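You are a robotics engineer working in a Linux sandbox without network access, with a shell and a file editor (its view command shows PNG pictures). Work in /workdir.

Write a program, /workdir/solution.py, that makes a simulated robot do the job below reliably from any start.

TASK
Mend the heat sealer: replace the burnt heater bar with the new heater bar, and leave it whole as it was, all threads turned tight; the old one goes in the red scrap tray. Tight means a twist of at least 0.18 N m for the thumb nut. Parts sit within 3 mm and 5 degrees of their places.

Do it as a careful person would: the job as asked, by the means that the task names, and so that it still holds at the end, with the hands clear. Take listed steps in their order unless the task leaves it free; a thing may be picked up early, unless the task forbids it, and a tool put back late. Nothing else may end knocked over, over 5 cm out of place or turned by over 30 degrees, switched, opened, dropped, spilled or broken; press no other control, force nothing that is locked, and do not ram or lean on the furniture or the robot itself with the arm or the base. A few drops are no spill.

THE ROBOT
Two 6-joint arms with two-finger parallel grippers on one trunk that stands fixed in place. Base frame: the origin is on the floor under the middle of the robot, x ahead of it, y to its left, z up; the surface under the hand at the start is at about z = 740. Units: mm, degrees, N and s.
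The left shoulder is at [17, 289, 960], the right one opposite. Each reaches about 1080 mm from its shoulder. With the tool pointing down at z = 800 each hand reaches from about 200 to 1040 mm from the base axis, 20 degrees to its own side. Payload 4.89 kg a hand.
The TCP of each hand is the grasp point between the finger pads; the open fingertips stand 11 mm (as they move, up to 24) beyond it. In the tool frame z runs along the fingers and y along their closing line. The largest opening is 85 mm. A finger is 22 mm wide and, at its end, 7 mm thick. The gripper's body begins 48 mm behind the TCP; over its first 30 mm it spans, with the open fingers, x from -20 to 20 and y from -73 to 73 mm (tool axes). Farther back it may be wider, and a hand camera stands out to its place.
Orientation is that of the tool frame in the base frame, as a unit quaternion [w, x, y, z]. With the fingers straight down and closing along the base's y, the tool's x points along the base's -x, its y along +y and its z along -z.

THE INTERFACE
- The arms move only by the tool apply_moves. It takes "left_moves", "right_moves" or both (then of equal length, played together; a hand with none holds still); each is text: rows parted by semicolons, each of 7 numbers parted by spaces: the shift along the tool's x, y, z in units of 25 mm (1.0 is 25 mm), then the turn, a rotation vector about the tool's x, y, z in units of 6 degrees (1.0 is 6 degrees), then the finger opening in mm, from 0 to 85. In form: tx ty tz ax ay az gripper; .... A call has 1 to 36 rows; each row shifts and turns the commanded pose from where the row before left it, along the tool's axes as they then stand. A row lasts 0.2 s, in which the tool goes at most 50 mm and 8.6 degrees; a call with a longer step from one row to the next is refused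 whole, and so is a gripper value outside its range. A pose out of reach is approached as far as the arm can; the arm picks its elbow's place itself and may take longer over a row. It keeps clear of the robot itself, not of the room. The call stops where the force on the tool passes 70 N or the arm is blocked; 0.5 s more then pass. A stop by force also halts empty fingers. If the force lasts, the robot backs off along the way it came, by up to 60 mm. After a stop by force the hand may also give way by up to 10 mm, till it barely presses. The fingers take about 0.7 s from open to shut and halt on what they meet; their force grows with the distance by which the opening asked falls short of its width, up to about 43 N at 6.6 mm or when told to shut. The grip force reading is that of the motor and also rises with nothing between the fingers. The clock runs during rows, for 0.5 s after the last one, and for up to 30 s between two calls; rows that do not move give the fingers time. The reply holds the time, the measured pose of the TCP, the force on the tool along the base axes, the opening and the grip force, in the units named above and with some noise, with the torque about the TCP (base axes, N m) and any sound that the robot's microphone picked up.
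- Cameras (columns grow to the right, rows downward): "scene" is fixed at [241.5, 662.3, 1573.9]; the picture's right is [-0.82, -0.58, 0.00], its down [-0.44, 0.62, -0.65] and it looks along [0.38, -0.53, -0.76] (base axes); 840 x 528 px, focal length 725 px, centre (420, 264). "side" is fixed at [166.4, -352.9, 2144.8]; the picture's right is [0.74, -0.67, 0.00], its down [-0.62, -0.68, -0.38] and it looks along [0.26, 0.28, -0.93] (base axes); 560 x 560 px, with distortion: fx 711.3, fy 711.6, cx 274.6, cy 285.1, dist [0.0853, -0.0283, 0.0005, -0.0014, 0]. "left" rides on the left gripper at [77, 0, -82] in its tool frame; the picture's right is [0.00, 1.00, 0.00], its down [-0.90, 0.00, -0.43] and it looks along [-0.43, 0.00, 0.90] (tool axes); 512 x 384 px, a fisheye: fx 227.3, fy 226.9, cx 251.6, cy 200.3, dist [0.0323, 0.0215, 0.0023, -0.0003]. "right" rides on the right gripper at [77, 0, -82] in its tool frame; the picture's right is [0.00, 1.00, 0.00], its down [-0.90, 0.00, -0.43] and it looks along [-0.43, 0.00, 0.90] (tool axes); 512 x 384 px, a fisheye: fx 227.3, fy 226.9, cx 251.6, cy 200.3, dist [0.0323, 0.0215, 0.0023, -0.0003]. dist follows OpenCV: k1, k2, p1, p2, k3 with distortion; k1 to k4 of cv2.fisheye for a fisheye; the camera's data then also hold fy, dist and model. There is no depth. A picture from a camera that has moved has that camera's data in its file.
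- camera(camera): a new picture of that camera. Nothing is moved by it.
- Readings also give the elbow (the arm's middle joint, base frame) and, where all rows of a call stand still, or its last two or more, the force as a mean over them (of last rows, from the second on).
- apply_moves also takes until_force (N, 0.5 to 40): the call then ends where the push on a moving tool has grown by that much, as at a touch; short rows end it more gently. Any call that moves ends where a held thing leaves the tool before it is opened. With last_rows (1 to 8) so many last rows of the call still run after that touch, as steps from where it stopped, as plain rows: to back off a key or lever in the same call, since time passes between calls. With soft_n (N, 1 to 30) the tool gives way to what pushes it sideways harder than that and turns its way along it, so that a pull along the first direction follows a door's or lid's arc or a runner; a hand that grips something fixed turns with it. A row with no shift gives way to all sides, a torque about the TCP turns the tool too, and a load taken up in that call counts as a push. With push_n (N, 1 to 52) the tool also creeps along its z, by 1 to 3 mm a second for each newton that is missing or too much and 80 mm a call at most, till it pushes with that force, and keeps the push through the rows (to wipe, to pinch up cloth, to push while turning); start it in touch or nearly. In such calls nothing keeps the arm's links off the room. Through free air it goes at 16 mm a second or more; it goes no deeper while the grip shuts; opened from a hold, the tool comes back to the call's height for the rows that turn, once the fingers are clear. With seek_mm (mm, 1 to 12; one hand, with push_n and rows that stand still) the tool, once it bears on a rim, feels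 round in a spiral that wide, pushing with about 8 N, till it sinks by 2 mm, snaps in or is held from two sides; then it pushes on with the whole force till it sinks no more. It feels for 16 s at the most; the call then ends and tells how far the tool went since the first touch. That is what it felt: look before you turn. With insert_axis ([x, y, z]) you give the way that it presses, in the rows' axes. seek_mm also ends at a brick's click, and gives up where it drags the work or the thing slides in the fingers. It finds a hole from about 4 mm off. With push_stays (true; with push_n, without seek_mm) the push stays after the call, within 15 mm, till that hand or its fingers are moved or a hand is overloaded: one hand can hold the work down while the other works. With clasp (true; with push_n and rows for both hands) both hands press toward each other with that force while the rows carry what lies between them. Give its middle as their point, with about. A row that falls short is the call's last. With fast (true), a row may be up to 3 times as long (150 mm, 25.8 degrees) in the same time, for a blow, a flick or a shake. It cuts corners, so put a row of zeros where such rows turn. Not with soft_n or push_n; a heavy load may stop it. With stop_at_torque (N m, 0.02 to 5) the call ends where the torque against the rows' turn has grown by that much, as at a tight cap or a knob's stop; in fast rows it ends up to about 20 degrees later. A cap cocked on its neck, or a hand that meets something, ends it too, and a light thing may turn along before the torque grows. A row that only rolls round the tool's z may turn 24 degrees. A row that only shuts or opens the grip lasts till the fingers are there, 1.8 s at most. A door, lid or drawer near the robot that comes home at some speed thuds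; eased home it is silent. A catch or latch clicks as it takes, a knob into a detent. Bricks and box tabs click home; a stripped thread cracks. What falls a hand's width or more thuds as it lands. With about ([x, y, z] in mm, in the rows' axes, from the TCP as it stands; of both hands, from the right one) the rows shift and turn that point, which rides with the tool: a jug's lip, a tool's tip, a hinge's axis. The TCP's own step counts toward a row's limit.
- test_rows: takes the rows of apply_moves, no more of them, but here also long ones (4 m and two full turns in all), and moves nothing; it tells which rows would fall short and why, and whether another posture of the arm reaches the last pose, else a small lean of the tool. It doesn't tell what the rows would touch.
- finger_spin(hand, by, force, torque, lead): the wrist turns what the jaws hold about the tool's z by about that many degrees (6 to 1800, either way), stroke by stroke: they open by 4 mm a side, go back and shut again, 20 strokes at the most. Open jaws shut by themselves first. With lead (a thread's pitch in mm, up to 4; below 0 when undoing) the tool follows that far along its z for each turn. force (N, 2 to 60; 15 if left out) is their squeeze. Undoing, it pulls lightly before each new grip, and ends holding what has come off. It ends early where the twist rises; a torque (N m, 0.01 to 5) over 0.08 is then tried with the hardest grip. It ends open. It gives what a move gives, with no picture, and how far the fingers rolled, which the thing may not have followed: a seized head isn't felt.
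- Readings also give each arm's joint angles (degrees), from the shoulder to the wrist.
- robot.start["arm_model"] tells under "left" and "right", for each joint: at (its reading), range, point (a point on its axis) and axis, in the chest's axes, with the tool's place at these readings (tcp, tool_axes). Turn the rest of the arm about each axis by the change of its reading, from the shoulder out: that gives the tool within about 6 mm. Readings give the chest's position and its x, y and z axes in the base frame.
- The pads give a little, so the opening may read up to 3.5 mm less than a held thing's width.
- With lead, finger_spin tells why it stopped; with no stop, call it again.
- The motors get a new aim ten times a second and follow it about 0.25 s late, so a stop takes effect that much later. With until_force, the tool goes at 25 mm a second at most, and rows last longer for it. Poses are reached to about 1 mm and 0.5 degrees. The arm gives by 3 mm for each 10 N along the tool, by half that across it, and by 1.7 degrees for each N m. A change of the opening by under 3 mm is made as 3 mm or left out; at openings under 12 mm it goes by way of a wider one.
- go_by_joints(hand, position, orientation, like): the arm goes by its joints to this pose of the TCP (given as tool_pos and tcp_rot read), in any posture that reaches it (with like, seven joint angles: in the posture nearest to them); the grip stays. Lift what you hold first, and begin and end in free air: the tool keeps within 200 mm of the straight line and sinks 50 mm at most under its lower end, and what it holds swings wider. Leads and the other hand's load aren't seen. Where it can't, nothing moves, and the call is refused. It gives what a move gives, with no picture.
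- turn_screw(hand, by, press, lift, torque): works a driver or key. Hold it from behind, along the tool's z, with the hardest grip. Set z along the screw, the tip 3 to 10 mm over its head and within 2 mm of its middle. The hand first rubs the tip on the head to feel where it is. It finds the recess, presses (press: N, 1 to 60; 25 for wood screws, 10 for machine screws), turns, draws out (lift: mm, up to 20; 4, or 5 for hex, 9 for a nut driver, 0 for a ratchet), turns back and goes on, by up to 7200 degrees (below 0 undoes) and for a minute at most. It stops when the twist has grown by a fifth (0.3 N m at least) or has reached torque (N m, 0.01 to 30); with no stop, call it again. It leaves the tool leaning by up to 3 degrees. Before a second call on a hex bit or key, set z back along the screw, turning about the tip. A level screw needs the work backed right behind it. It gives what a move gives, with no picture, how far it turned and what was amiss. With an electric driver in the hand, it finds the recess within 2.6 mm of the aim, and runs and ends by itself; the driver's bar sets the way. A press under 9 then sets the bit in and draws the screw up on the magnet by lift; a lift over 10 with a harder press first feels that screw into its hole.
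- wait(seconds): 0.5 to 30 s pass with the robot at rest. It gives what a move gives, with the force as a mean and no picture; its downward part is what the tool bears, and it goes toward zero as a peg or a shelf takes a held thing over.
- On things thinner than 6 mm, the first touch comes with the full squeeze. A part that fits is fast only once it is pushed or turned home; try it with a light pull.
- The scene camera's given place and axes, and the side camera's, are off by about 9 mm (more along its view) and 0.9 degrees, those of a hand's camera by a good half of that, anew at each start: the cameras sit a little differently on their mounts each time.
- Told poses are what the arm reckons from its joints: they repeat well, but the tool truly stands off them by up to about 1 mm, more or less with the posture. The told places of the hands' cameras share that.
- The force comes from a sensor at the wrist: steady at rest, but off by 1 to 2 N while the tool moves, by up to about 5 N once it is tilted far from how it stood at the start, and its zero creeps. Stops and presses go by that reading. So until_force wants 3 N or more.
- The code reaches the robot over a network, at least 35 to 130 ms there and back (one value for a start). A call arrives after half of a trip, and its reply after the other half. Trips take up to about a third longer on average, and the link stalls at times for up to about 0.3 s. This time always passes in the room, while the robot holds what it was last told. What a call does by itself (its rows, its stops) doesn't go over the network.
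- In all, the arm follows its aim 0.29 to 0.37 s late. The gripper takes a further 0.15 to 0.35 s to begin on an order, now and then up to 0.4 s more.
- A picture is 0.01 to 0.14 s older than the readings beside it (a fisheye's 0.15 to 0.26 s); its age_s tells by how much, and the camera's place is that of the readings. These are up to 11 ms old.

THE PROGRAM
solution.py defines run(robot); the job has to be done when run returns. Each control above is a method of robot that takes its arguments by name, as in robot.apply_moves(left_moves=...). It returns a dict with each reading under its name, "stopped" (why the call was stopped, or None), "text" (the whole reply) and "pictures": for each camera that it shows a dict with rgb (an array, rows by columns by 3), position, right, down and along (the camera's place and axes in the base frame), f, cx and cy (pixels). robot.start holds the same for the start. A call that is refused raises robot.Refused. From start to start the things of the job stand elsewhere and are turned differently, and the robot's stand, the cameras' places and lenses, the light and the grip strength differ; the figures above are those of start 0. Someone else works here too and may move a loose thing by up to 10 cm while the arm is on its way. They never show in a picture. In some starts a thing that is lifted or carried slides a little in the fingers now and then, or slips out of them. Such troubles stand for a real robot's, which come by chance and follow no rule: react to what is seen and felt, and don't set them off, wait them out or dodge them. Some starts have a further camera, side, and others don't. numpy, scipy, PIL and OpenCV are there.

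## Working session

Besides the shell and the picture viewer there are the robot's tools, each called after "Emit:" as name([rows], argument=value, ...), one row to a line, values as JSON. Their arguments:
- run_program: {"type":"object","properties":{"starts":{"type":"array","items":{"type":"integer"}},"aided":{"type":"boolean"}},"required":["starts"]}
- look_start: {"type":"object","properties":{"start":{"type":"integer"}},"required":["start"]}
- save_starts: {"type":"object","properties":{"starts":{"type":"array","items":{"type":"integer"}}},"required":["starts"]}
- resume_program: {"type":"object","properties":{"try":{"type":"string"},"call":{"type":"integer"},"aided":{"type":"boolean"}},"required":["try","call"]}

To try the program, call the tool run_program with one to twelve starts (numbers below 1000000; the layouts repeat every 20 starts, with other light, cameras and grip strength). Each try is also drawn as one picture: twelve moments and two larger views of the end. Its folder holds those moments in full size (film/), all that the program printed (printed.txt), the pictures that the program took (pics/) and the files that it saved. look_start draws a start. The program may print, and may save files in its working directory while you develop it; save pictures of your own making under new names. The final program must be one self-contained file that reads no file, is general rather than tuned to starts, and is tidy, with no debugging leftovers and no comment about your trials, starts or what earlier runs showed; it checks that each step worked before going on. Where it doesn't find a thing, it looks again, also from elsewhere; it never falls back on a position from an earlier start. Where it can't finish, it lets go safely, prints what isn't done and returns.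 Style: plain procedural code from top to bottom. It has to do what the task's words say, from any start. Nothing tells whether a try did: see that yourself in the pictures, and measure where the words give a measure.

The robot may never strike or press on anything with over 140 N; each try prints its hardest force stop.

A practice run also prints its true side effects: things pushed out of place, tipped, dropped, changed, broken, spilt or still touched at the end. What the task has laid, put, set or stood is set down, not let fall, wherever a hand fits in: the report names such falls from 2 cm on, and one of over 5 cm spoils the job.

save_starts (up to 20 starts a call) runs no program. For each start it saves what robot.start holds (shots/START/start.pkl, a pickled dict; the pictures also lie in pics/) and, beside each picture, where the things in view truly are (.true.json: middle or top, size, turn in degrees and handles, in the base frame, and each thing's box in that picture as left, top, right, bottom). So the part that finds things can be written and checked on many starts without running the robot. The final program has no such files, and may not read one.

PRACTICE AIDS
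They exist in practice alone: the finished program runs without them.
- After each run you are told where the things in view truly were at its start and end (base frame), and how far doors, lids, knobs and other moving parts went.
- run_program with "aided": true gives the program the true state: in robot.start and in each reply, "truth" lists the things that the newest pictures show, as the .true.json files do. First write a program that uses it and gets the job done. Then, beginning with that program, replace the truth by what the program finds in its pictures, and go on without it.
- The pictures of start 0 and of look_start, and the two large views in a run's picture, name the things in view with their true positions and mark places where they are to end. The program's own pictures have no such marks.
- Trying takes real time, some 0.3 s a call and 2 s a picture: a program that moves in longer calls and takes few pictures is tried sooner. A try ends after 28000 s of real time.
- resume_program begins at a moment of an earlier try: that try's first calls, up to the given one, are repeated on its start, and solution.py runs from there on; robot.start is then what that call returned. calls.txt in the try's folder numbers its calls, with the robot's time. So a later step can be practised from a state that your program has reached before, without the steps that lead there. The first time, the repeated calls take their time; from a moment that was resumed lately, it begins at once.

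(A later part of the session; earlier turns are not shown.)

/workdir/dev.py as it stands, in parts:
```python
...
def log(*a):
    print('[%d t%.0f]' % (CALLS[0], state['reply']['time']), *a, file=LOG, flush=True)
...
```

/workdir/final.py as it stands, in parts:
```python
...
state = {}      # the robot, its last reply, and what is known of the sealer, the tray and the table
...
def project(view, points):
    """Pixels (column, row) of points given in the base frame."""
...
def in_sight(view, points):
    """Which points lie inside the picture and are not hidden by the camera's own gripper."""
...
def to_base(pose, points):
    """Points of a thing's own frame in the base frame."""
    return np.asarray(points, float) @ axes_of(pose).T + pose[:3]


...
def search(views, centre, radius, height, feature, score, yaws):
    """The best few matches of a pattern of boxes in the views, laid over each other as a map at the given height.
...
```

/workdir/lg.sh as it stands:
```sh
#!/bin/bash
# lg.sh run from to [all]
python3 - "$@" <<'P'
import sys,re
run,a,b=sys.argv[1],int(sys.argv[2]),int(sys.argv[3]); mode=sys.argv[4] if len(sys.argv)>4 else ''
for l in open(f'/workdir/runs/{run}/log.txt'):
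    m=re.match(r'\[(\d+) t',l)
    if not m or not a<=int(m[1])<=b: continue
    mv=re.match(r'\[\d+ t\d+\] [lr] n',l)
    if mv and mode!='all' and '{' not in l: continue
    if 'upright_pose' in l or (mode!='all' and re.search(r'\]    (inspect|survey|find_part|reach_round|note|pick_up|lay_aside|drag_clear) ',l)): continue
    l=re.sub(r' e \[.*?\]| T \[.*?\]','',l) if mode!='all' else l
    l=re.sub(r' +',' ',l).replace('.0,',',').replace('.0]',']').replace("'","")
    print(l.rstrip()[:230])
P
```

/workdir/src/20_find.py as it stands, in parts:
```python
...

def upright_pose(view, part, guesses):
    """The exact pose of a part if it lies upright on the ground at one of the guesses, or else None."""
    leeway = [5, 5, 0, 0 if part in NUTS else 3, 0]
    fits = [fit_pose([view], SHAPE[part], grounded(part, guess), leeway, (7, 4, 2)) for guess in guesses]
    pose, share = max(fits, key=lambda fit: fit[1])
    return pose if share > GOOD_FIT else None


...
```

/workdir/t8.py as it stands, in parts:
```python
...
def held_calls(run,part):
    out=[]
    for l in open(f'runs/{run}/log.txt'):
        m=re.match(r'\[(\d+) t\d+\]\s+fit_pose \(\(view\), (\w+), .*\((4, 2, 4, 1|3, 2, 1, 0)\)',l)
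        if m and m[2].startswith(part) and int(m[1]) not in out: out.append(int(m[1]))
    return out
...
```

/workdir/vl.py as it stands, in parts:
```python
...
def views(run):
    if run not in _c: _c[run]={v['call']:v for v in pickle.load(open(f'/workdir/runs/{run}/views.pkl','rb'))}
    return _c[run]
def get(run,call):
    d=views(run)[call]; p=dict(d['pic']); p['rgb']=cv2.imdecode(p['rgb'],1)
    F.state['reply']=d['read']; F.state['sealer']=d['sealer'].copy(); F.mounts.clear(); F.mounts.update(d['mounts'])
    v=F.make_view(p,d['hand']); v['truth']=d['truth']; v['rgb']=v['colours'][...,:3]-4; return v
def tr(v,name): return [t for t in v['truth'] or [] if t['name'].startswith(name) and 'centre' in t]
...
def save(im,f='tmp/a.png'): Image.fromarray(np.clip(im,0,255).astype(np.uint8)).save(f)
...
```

```bash
cd /workdir && ./lg.sh 019_start1 305 347 all | cut -c1-200 | tail -32; python3 - <<'E'
from vl import *
R='019_start1'
ks=sorted(views(R)); print(ks[-12:])
for k in ks[-7:]:
    v=get(R,k); print(k,[(t['name'][:5],t['centre'],t['yaw'],t['tilt'],t['foot_top_z']) for t in tr(v,'jaw')+tr(v,'new')])
save(np.hstack([cv2.resize(get(R,k)['rgb'][:,130:390],None,fx=2,fy=2,interpolation=cv2.INTER_CUBIC) for k in (348,440,443)]))
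E
```

```text
[327 t688] >> find_part (right, cover)
[327 t688] >> inspect (right, cover, [ 519.8 -152.43 754.5 -4.2 0. ])
[328 t690] r n2 [518.9, -152.5, 804.9] e [0. 0. 0.] yaw-4.2 F [-0.4, -0.1, -0.7] T [0.01, -0.07, -0.03] w 45.6
[329 t692] r n7 [520, -152.8, 833.2] e [ 0.2 -0.4 0.7] yaw-4.2 F [0.2, -0.1, -0.3] T [0.01, 0.03, 0] w 45.6
[330 t692] camera right [(new hea, [530, -50, 802], -90, 0), (jaw cov, [519, -152, 747], -94, 0), (thumb n, [445, -22, 804], -90, 0), (thumb n, [615, -21, 804], 90, 0), (burnt h, [542, 213, 750], -90,
[330 t692] spot_part (view, cover, [ 519.8 -152.43 754.5 -4.2 0. ]) -> ([ 519.67 -151.84 754.5 -3.96 0. ], True)
[330 t692] inspect -> ([ 519.67 -151.84 754.5 -3.96 0. ], True)
[330 t692] note (cover, loose, [ 519.67 -151.84 754.5 -3.96 0. ]) -> None
[330 t692] find_part -> ([ 519.67 -151.84 754.5 -3.96 0. ], True)
[331 t695] r n2 [520, -152.8, 832.4] e [ 0.1 -0.2 -0.5] yaw-4.2 F [0.6, 0.5, -0.6] T [-0.06, 0.09, -0.01] w 32.4
[332 t697] r n7 [519.9, -151.9, 794.9] e [ 0.2 -0.1 -0.1] yaw-3.8 F [0.2, -0.5, 0.3] T [0.06, 0.05, 0] w 32.4
[333 t698] r n3 [519.9, -151.9, 790.8] e [ 0.2 -0.1 -0.2] yaw-3.8 F [0.1, -0.6, 0.6] T [0.07, 0.03, -0.02] w 32.4
[334 t701] r n8 {until_force: 6} [519.8, -151.1, 766.6] e [ 0. 0.8 -0.4] yaw-3.8 F [0.6, 0.3, 0.5] T [-0.04, 0.11, 0.01] w 32.4
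[334 t701] reach_round (right, cover, [ 519.67 -151.84 767. ], -3.96) -> None
[335 t702] r n2 [519.7, -151.1, 766.7] e [-0.1 0.8 -0.3] yaw-3.8 F [0.5, -0.4, -0.5] T [0.05, 0.06, 0.01] w 22.8
[336 t704] r n3 {until_force: 12} [519.7, -151.2, 774.8] e [-0.1 0.7 -0.2] yaw-3.8 F [-0.5, 0.1, -0.8] T [-0.02, -0.06, -0.01] w 22.8
[336 t704] pick_up -> None
[336 t704] >> seat_strip (right, cover)
[337 t707] r n13 [522, -49.6, 862.9] e [0.1 0.3 0.4] yaw-0.1 F [-0.7, -1, -0.8] T [0.13, -0.1, 0] w 22.8
[338 t707] camera right [(new hea, [530, -50, 802], -90, 0), (jaw cov, [522, -50, 843], -90, 0), (thumb n, [445, -22, 804], -90, 0), (thumb n, [615, -21, 804], 90, 0), (burnt h, [542, 213, 750], -90, 
[338 t707] held_pose (view, cover) -> [521.97 -49.83 850.57 -0.02 -0.3 ]
[339 t709] r n3 [530.3, -50.2, 852.8] e [ 0.3 -0.6 -0. ] yaw-0.2 F [0.2, -0.6, -0.7] T [0.06, 0.02, -0.01] w 22.8
[340 t710] r n3 [530, -49.4, 851.5] e [ 0. 0.2 -0.3] yaw-0.1 F [-0.2, -0.3, -0.9] T [0.02, -0.04, 0] w 22.8
[341 t711] r n3 [529.9, -49.2, 850.5] e [-0.1 0.4 -0.3] yaw0.5 F [-0.5, -0.6, -0.1] T [0.09, -0.07, -0.01] w 22.8
[342 t719] r n36 {until_force: 4} [529.8, -49.4, 825.9] e [-0.1 0.1 6.1] yaw0.3 F [-0.5, -0.6, -0.2] T [0.07, -0.09, 0] w 22.8
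[343 t721] r n9 {until_force: 4} [530.5, -49.4, 824.6] e [0.6 0.1 4.8] yaw0.2 F [0.2, -0.4, 0.7] T [0.06, -0.12, 0] w 22.8 stopped in row 6 (right hand): the force on the tool changed by as muc
[344 t723] r n2 [530.3, -49.3, 824.5] e [-0.2 0.1 -0.1] yaw0.2 F [-0.1, -0.6, -0.3] T [0.09, -0.01, -0.02] w 32.1
[344 t723] note (cover, loose, [530.5 -49.4 812.1 0.23]) -> None
[345 t724] r n4 [530, -49.3, 859] e [-0.6 0.3 -0.6] yaw0.2 F [-0.2, -0.2, -0.2] T [0.03, -0.01, -0.02] w 32.1
[345 t724] seat_strip -> None
[346 t726] r n2 [530, -49.3, 859] e [0. 0. 0.] yaw0.2 F [0, -0.3, 0] T [0.04, 0.02, -0.02] w 44.7
[347 t728] r n6 [522.1, -49.9, 862.9] e [ 0.2 -0.1 0.4] yaw0.2 F [0.2, -0.2, -0.4] T [0.02, 0.04, 0] w 44.7
[312, 315, 317, 319, 322, 330, 338, 348, 351, 354, 440, 443]
330 [('jaw c', [519.0, -152.0, 747.0], -94.0, 0, [740.0, 753.0]), ('new h', [530.0, -50.0, 802.0], -90.0, 0, [796.0, 808.0])]
338 [('jaw c', [522.0, -50.0, 843.0], -90.0, 0, [835.0, 850.0]), ('new h', [530.0, -50.0, 802.0], -90.0, 0, [796.0, 808.0])]
348 [('jaw c', [530.0, -49.0, 804.0], -90.0, 0, [796.0, 811.0]), ('new h', [530.0, -50.0, 802.0], -90.0, 0, [796.0, 808.0])]
351 [('jaw c', [530.0, -49.0, 804.0], -90.0, 0, [796.0, 811.0]), ('new h', [530.0, -50.0, 802.0], -90.0, 0, [796.0, 808.0])]
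354 [('jaw c', [530.0, -49.0, 804.0], -90.0, 0, [796.0, 811.0]), ('new h', [530.0, -50.0, 802.0], -90.0, 0, [796.0, 808.0])]
440 [('jaw c', [530.0, -50.0, 804.0], -90.0, 0, [796.0, 811.0]), ('new h', [530.0, -50.0, 802.0], -90.0, 0, [796.0, 808.0])]
443 [('jaw c', [530.0, -50.0, 804.0], -90.0, 0, [796.0, 811.0]), ('new h', [530.0, -50.0, 802.0], -90.0, 0, [796.0, 808.0])]
```

View /workdir/tmp/a.png

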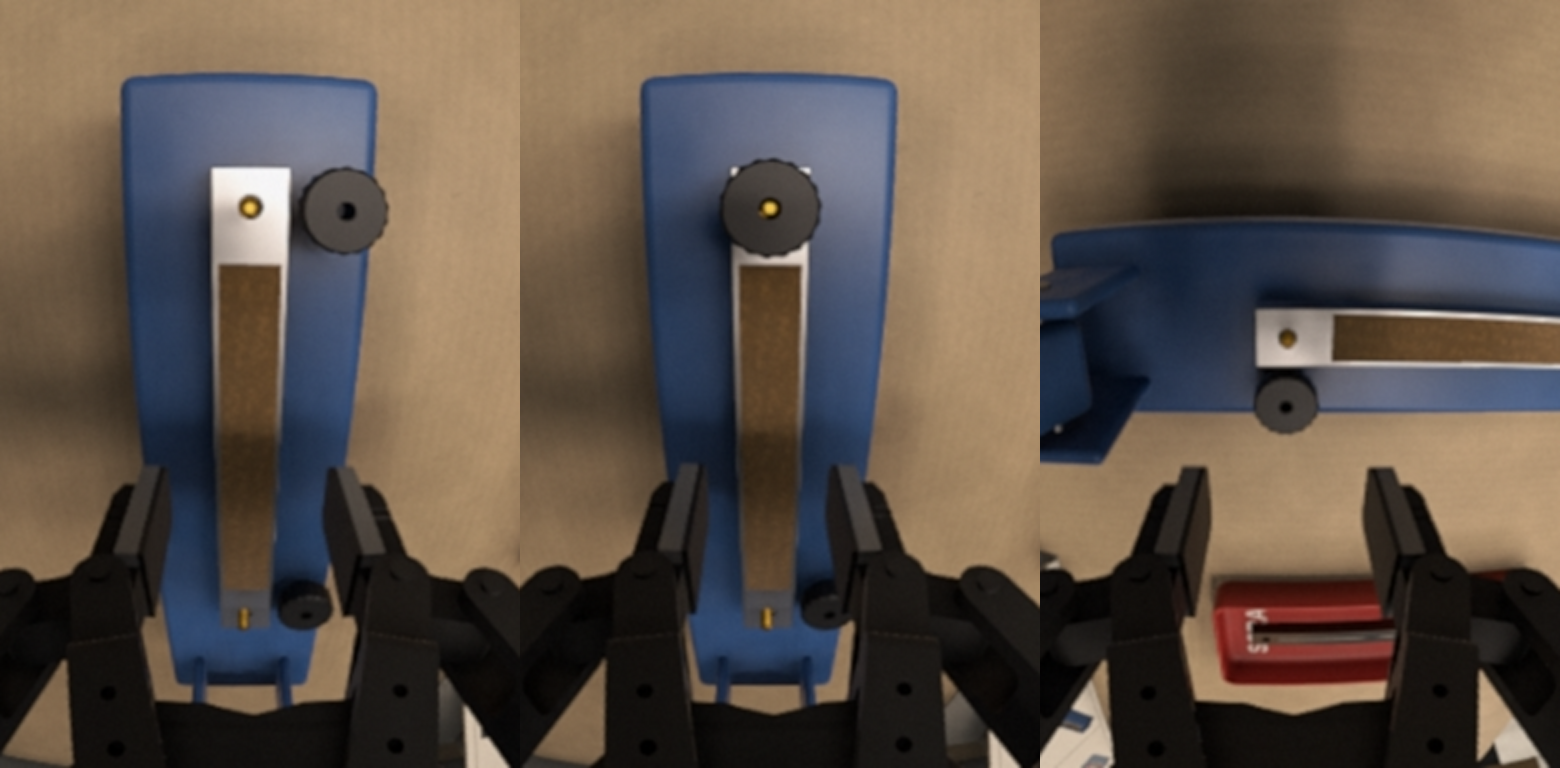

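```bash
cd /workdir && python3 - <<'E'
import glob,re
for f in sorted(glob.glob('runs/01[4-9]_*/log.txt')):
    L=open(f).read().split('\n'); out=[]
    for i,l in enumerate(L):
        if re.search(r'\]    seat_strip',l):
            part=[x for x in L[:i] if '>> seat_strip' in x][-1].split(', ')[1][:3]
            hp=[x for x in L[:i] if 'held_pose' in x][-1]; hz=float(hp.split('-> [')[1].replace(']','').split()[2])
            j=max(k for k in range(i) if 'held_pose' in L[k]); tz=float(re.search(r'\[[-\d.]+, [-\d.]+, ([\d.]+)\]',[x for x in L[:j] if re.search(r'\] r n',x)][-1])[1])
            last=[x for x in L[:i] if 'until_force' in x][-1]; z=float(re.search(r'\[[-\d.]+, [-\d.]+, ([\d.]+)\]',last)[1])
            rubs=sum('>> rub' in x for x in L[j:i])
            out.append('%s z%.1f rel%.1f r%d'%(part,z,z-(tz-hz)-796-(14 if part=='cov' else 12),rubs))
        if 'feel_nut' in l: out.append('f'+l.split('-> ')[1])
    print(f[5:-8],' | '.join(out))
E
python3 - <<'E'
from vl import *
R='019_start15'
ims=[]
for k,d in views(R).items():
    if k>323 and len(ims)<4:
        v=get(R,k); p=F.to_base(F.state['sealer'],[-85,0,12]); dist=np.linalg.norm(v['place']-p)
        if dist<190 and F.in_sight(v,p[None])[0]:
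            x,y=F.project(v,p).astype(int); print(k,dist); ims.append(cv2.resize(v['rgb'][y-30:y+30,x-30:x+30],None,fx=6,fy=6,interpolation=cv2.INTER_CUBIC))
R='019_start1'
for k,d in views(R).items():
    if 230<k<270 and len(ims)<8:
        v=get(R,k)
        for sx in (-85,85):
          p=F.to_base(F.state['sealer'],[sx,0,12]); dist=np.linalg.norm(v['place']-p)
          if dist<240 and F.in_sight(v,p[None])[0] and len(ims)<8:
            x,y=F.project(v,p).astype(int); print(k,dist); ims.append(cv2.resize(v['rgb'][y-30:y+30,x-30:x+30],None,fx=6,fy=6,interpolation=cv2.INTER_CUBIC))
ims+= [ims[0]*0]*(8-len(ims))
save(np.vstack([np.hstack(ims[:4]),np.hstack(ims[4:])]))
E
```

```text
014_start2 new z822.1 rel1.1 r0
014_start3 new z822.3 rel0.6 r0
014_start4 new z822.6 rel0.4 r0
014_start5 new z823.0 rel0.7 r0
014_start6 new z822.1 rel0.7 r0
014_start7 new z822.4 rel0.7 r0
014_start8 new z822.9 rel0.7 r0
014_start9 new z822.4 rel0.5 r0 | cov z822.2 rel0.6 r0
015_start0 
015_start10 
015_start11 
015_start13 
015_start14 
015_start2 
015_start7 
015_start9 
016_start0 f-0.60 | new z822.1 rel-0.3 r0 | cov z822.9 rel0.4 r0 | f0.10 | f0.20
016_start3 f0.00 | new z822.9 rel0.7 r1 | cov z823.0 rel0.1 r0 | f-0.20 | f-0.20
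016_start4 f0.30 | new z822.7 rel0.4 r0 | cov z823.1 rel0.3 r0 | f0.00
016_start9 f0.00 | new z821.7 rel0.5 r0 | cov z823.4 rel0.4 r0 | f0.00 | f0.10
017_start1 f0.30
017_start10 f0.20
017_start11 f0.10
017_start13 f0.10
017_start2 f0.20
017_start6 f-0.10
017_start7 f0.00
017_start8 f0.00
019_start1 f0.50 | new z822.6 rel1.1 r0 | cov z824.6 rel2.3 r0 | f0.10 | f1.50
019_start10 f0.10 | new z823.8 rel0.9 r0 | cov z822.4 rel0.6 r0 | f-0.30 | f-0.10
019_start13 f0.00 | new z822.4 rel0.4 r0 | cov z825.7 rel0.1 r0 | f0.00 | f0.20
019_start15 f-0.50
019_start2 f0.20 | new z822.4 rel0.5 r0 | cov z823.1 rel0.8 r0 | f0.00 | f0.10
019_start6 f-0.30 | new z822.0 rel1.0 r0 | f0.10 | f0.00
019_start7 f0.00
019_start8 f-0.20 | new z821.7 rel0.7 r0 | cov z822.7 rel0.3 r0 | f0.10 | f0.00
332 134.10425399444625
342 148.32055852951925
360 134.9021822842856
250 136.80592946157068
250 217.9059490905468
260 135.7015259546346
260 217.37289830175823
266 160.90420538724385
```

View /workdir/tmp/a.png

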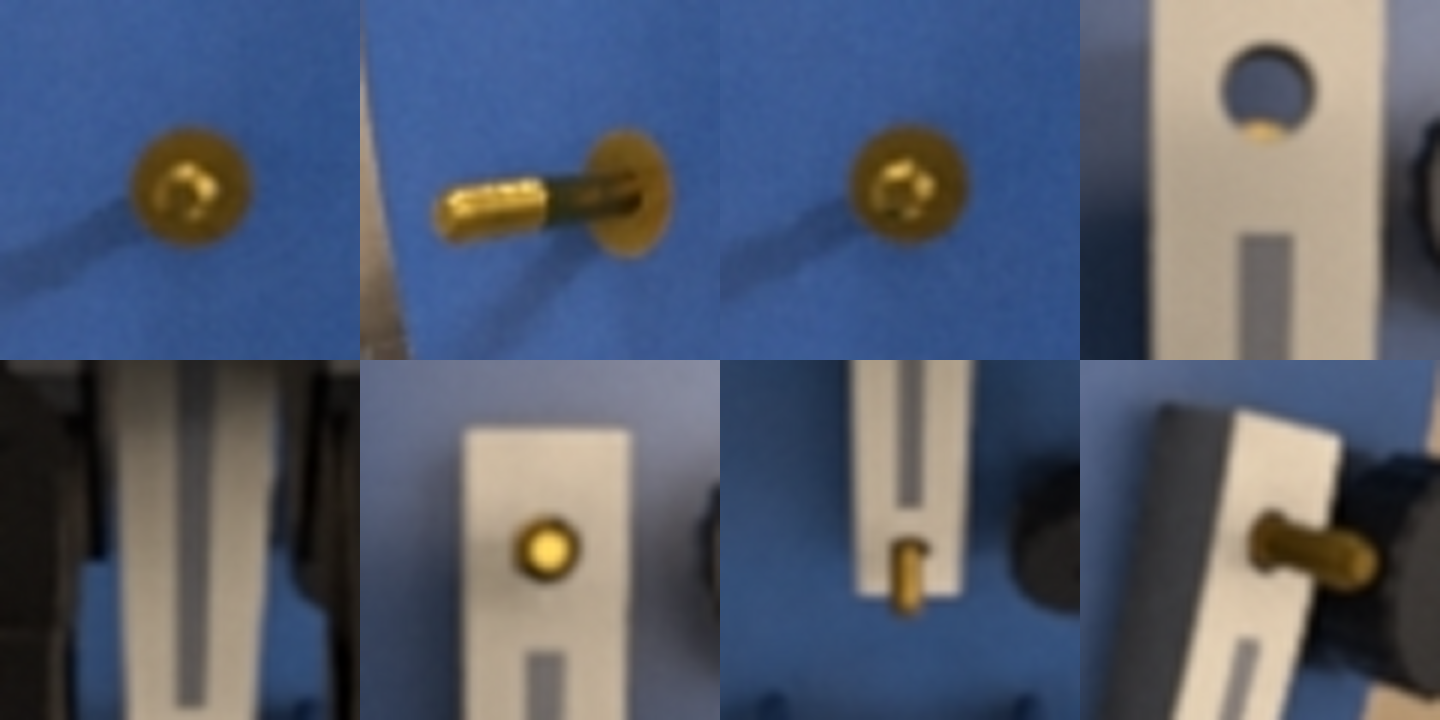

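```bash
cd /workdir && cat > lg.sh <<'E'
#!/bin/bash
# lg.sh run from to [all]
python3 - "$@" <<'P'
import sys,re,pickle,numpy as np
run,a,b=sys.argv[1],int(sys.argv[2]),int(sys.argv[3]); mode=sys.argv[4] if len(sys.argv)>4 else ''
last=None
for l in open(f'/workdir/runs/{run}/log.txt'):
    m=re.match(r'\[(\d+) t',l)
    if not m: continue
    if ' camera ' in l:
        T=set(re.findall(r"\('(\w\w\w)[\w ]*', \[(.*?)\], (.*?), (.*?)\)",l)); seen=globals().setdefault('SEEN',set()); new=T-seen; seen|=T
        l=l.split(' camera')[0]+' cam '+' '.join('%s[%s]y%s t%s'%t for t in sorted(new))
        if not new: continue
    if not a<=int(m[1])<=b: continue
    mv=re.match(r'\[\d+ t\d+\] [lr] n',l)
    if mv and mode!='all' and '{' not in l: continue
    if 'upright_pose' in l or (mode!='all' and re.search(r'\]    (inspect|survey|find_part|reach_round|note|pick_up|lay_aside|drag_clear|set_down|spot_tray) |>> (inspect|find_part|pick_up)',l)): continue
    l=re.sub(r' e \[.*?\]| T \[.*?\]','',l) if mode!='all' else l
    l=re.sub(r'stopped in row (\d+).*',r'STOP\1',l); l=re.sub(r'\(view, [\w ]+, \[.*?\]\)','',l); l=re.sub(r' t\d+\]',']',l,1)
    l=re.sub(r'(\d\.\d)\d+',r'\1',l)
    l=re.sub(r' +',' ',l).replace('.0,',',').replace('.0]',']').replace("'","").replace('until_force','uf')
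    print(l.rstrip()[:200])
P
E
./lg.sh 019_start6 222 300; echo; ./lg.sh 019_start7 305 325; echo; ./lg.sh 019_start15 322 395
```

```text
[223] INDUCED DROP burnt bar
[223] >> scrap (left, burnt bar)
[226] cam bur[544, 284, 750]y-91.0 t0
[232] is_seated (left, burnt bar) -> False
[232] >> survey (left, burnt bar, [545.6 310.5 755.7 -0.1 0. ])
[242] spot_part -> ([547.6 282.5 753.7 0. 0. ], False)
[249] l n9 {uf: 6} [548.4, 282.3, 787.7] yaw-0.1 F [-0.1, 0, -0.3] w 26.4 STOP5
[250] >> scrap (left, burnt bar)
[259] spot_part -> ([547.6 282.5 753.7 0. 0. ], False)
[266] l n9 {uf: 6} [547.8, 282.2, 787.8] yaw0.2 F [1, 0.2, 0.4] w 26.4 STOP5
[267] >> scrap (left, burnt bar)
[276] spot_part -> ([544.6 282.6 755.7 -0.7 0. ], True)
[280] l n9 {uf: 6} [545.5, 282.4, 787.6] yaw-0.8 F [0, 0.6, 1] w 26.4 STOP5
[281] >> scrap (left, burnt bar)
[290] spot_part -> ([546.6 282.6 753.7 0. 0. ], False)
[297] l n9 {uf: 6} [547.5, 282.2, 787.8] yaw-0.3 F [-0.6, -0.3, -0.5] w 26.4 STOP5
[298] >> scrap (left, burnt bar)

[306] INDUCED DROP new bar
[306] >> fit_strip (right, new bar)
[309] cam new[552, -118, 746]y84.0 t180
[309] is_seated (right, new bar) -> False
[312] >> survey (right, new bar, [560.4 -91.4 808. -15.3 0. ])
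[322] spot_part -> ([ 553.5 -118.9 754. -6. 0. ], False)
[322] >> drag_clear (right, new bar, [ 553.5 -118.9 754. -6. 0. ])
[322] >> fit_strip (right, new bar)

[323] INDUCED DROP burnt bar
[323] >> scrap (left, burnt bar)
[326] cam bur[582, 10, 748]y126.0 t90 thu[502, 82, 748]y72.0 t0 thu[663, -10, 751]y109.0 t42
[332] is_seated (left, burnt bar) -> False
[332] >> survey (left, burnt bar, [583.9 -4. 751.5 0.3 0. ])
[342] spot_part -> ([581.9 5. 753.5 0. 0. ], False)
[349] l n10 {uf: 6} [582.1, 5, 766.9] yaw0.2 F [-0.8, -0.5, -0.1] w 25.5
[351] l n24 {uf: 12} [582.1, 4.5, 831.8] yaw-0.3 F [-0.4, 0.2, -1] w 0.0 STOP23
[351] >> scrap (left, burnt bar)
[354] cam bur[581, 3, 748]y-92.0 t90 thu[663, -29, 748]y108.0 t0
[360] is_seated (left, burnt bar) -> False
[360] >> survey (left, burnt bar, [581.9 4.4 751.5 -0.3 0. ])
[370] spot_part -> ([ 433.0 -160.6 751.5 84.7 0. ], True)
[372] spot_part -> ([ 428.6 -164.1 753.5 84. 0. ], False)
[372] >> drag_clear (left, burnt bar, [ 428.6 -164.1 753.5 84. 0. ])
[372] plan_drag (burnt bar, [ 428.6 -164.1 753.5 84. 0. ]) -> [ -11.5 -109.4 0. ]
[375] l n17 {uf: 4} [428.8, -164.5, 775.8] yaw38.8 F [-0.5, -0.9, 0.1] w 0.0 STOP17
[376] l n27 {push_n: 7} [417.3, -273.9, 775.7] yaw38.8 F [0.1, 3, 8] w 0.0
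[380] cam new[407, -262, 746]y174.0 t0
[380] spot_part -> ([ 419.5 -269.8 753.5 84. 0. ], False)
[387] l n10 {uf: 6} [419.5, -270.2, 775.5] yaw84.3 F [-1.1, 0, 1.1] w 25.5 STOP10
[388] >> scrap (left, burnt bar)<stdin>:16: DeprecationWarning: 'count' is passed as positional argument
<stdin>:16: DeprecationWarning: 'count' is passed as positional argument
<stdin>:16: DeprecationWarning: 'count' is passed as positional argument
```

```bash
cd /workdir && sed -i "s/l=re.sub(r' t\\\\d+\\\\]',']',l,1)/l=re.sub(r' t\\\\d+\\\\]',']',l,count=1)/" lg.sh; grep -h "survey  ->\|spot_tray" runs/019_start15/log.txt runs/019_start6/log.txt | cut -c1-220 | head -12; python3 - <<'E'
from vl import *
R='019_start15'
print(sorted(views(R)))
ims=[get(R,k)['rgb'] for k in (364,366,368,370,372)]+[get('019_start6',242)['rgb']]
save(np.vstack([np.hstack(ims[:3]),np.hstack(ims[3:])]))
E
```

```text
[23 t48]    survey  -> ()
[30 t61]    survey  -> ([ 671.45 -142.26  777.5     0.      0.  ], [ 620.45 -142.26  765.5     0.      0.  ], [ 647.45 -142.26  777.5     0.      0.  ])
[46 t88]    survey  -> ([581.1  -92.26 809.5    0.     0.  ])
[56 t107]    survey  -> ()
[63 t118]    survey  -> ()
[70 t129]    survey  -> ([ 416.94 -153.72  753.5    87.      0.  ])
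[256 t528]    survey  -> ([ 579.12 -225.85  753.5     0.      0.  ], [ 427.11 -148.78  765.5    87.      0.  ], [576.12 -96.85 809.5    0.     0.  ])
[280 t572]    survey  -> ([ 579.46 -281.76  765.5     0.      0.  ], [ 426.46 -170.76  777.5   -90.      0.  ], [576.46 -98.76 809.5    0.     0.  ])
[312 t635]    spot_tray (view) -> True
[329 t665]    spot_tray (view) -> True
[339 t681]    survey  -> ([583.93   5.   753.5    0.     0.  ], [ 441.58 -140.73  777.5    87.      0.  ], [581.75  95.02 765.5    3.     0.  ], [607.93 101.   753.5    0.     0.  ])
[357 t718]    spot_tray (view) -> True
[4, 6, 8, 10, 12, 19, 21, 23, 26, 28, 30, 33, 36, 39, 42, 44, 46, 49, 52, 54, 56, 59, 61, 63, 66, 68, 70, 73, 76, 154, 232, 235, 246, 249, 252, 254, 256, 259, 270, 273, 276, 278, 280, 283, 298, 300, 302, 304, 306, 309, 312, 315, 326, 329, 332, 335, 337, 339, 342, 345, 354, 357, 360, 363, 365, 367, 370, 372, 380, 383, 391, 394, 397, 400, 408, 411, 414, 417, 425, 428, 431, 434]Traceback (most recent call last):
  File "<stdin>", line 4, in <module>
  File "/workdir/vl.py", line 10, in get
    d=views(run)[call]; p=dict(d['pic']); p['rgb']=cv2.imdecode(p['rgb'],1)
      ~~~~~~~~~~^^^^^^
KeyError: 364
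```

```bash
cd /workdir && grep -h "survey  ->" runs/019_start15/log.txt | cut -c1-260 | sed -n 10,12p;  ./lg.sh 019_start15 17 76; python3 - <<'E'
from vl import *
R='019_start15'
ims=[get(R,k)['rgb'] for k in (21,365,367,370,372)]+[get('019_start6',242)['rgb']]
save(np.vstack([np.hstack(ims[:3]),np.hstack(ims[3:])]))
E
```

```text
[367 t734]    survey  -> ([ 442.31 -138.39  777.5    87.      0.  ], [581.66  -1.5  753.5   -3.     0.  ], [590.97 100.49 753.5    0.     0.  ], [566.97 100.49 753.5    0.     0.  ])
[23] >> survey (right, new bar, [ 599.4 -100.2 1015.5 ])
[33] spot_part -> (None, False)
[36] spot_part -> (None, False)
[39] spot_part -> (None, False)
[39] >> survey (right, new bar, [ 599.1 69.7 1015.5 ])
[49] spot_part -> (None, False)
[49] >> survey (right, new bar, [ 709.9 -350.0 1015.5 ])
[56] >> survey (right, new bar, [ 490.0 -400.4 1015.5 ])
[63] >> survey (right, new bar, [ 469.6 -180.5 1015.5 ])
[73] spot_part -> ([ 417.5 -154.6 751.5 84.5 0. ], True)
[73] >> take_off (right, near nut)
```

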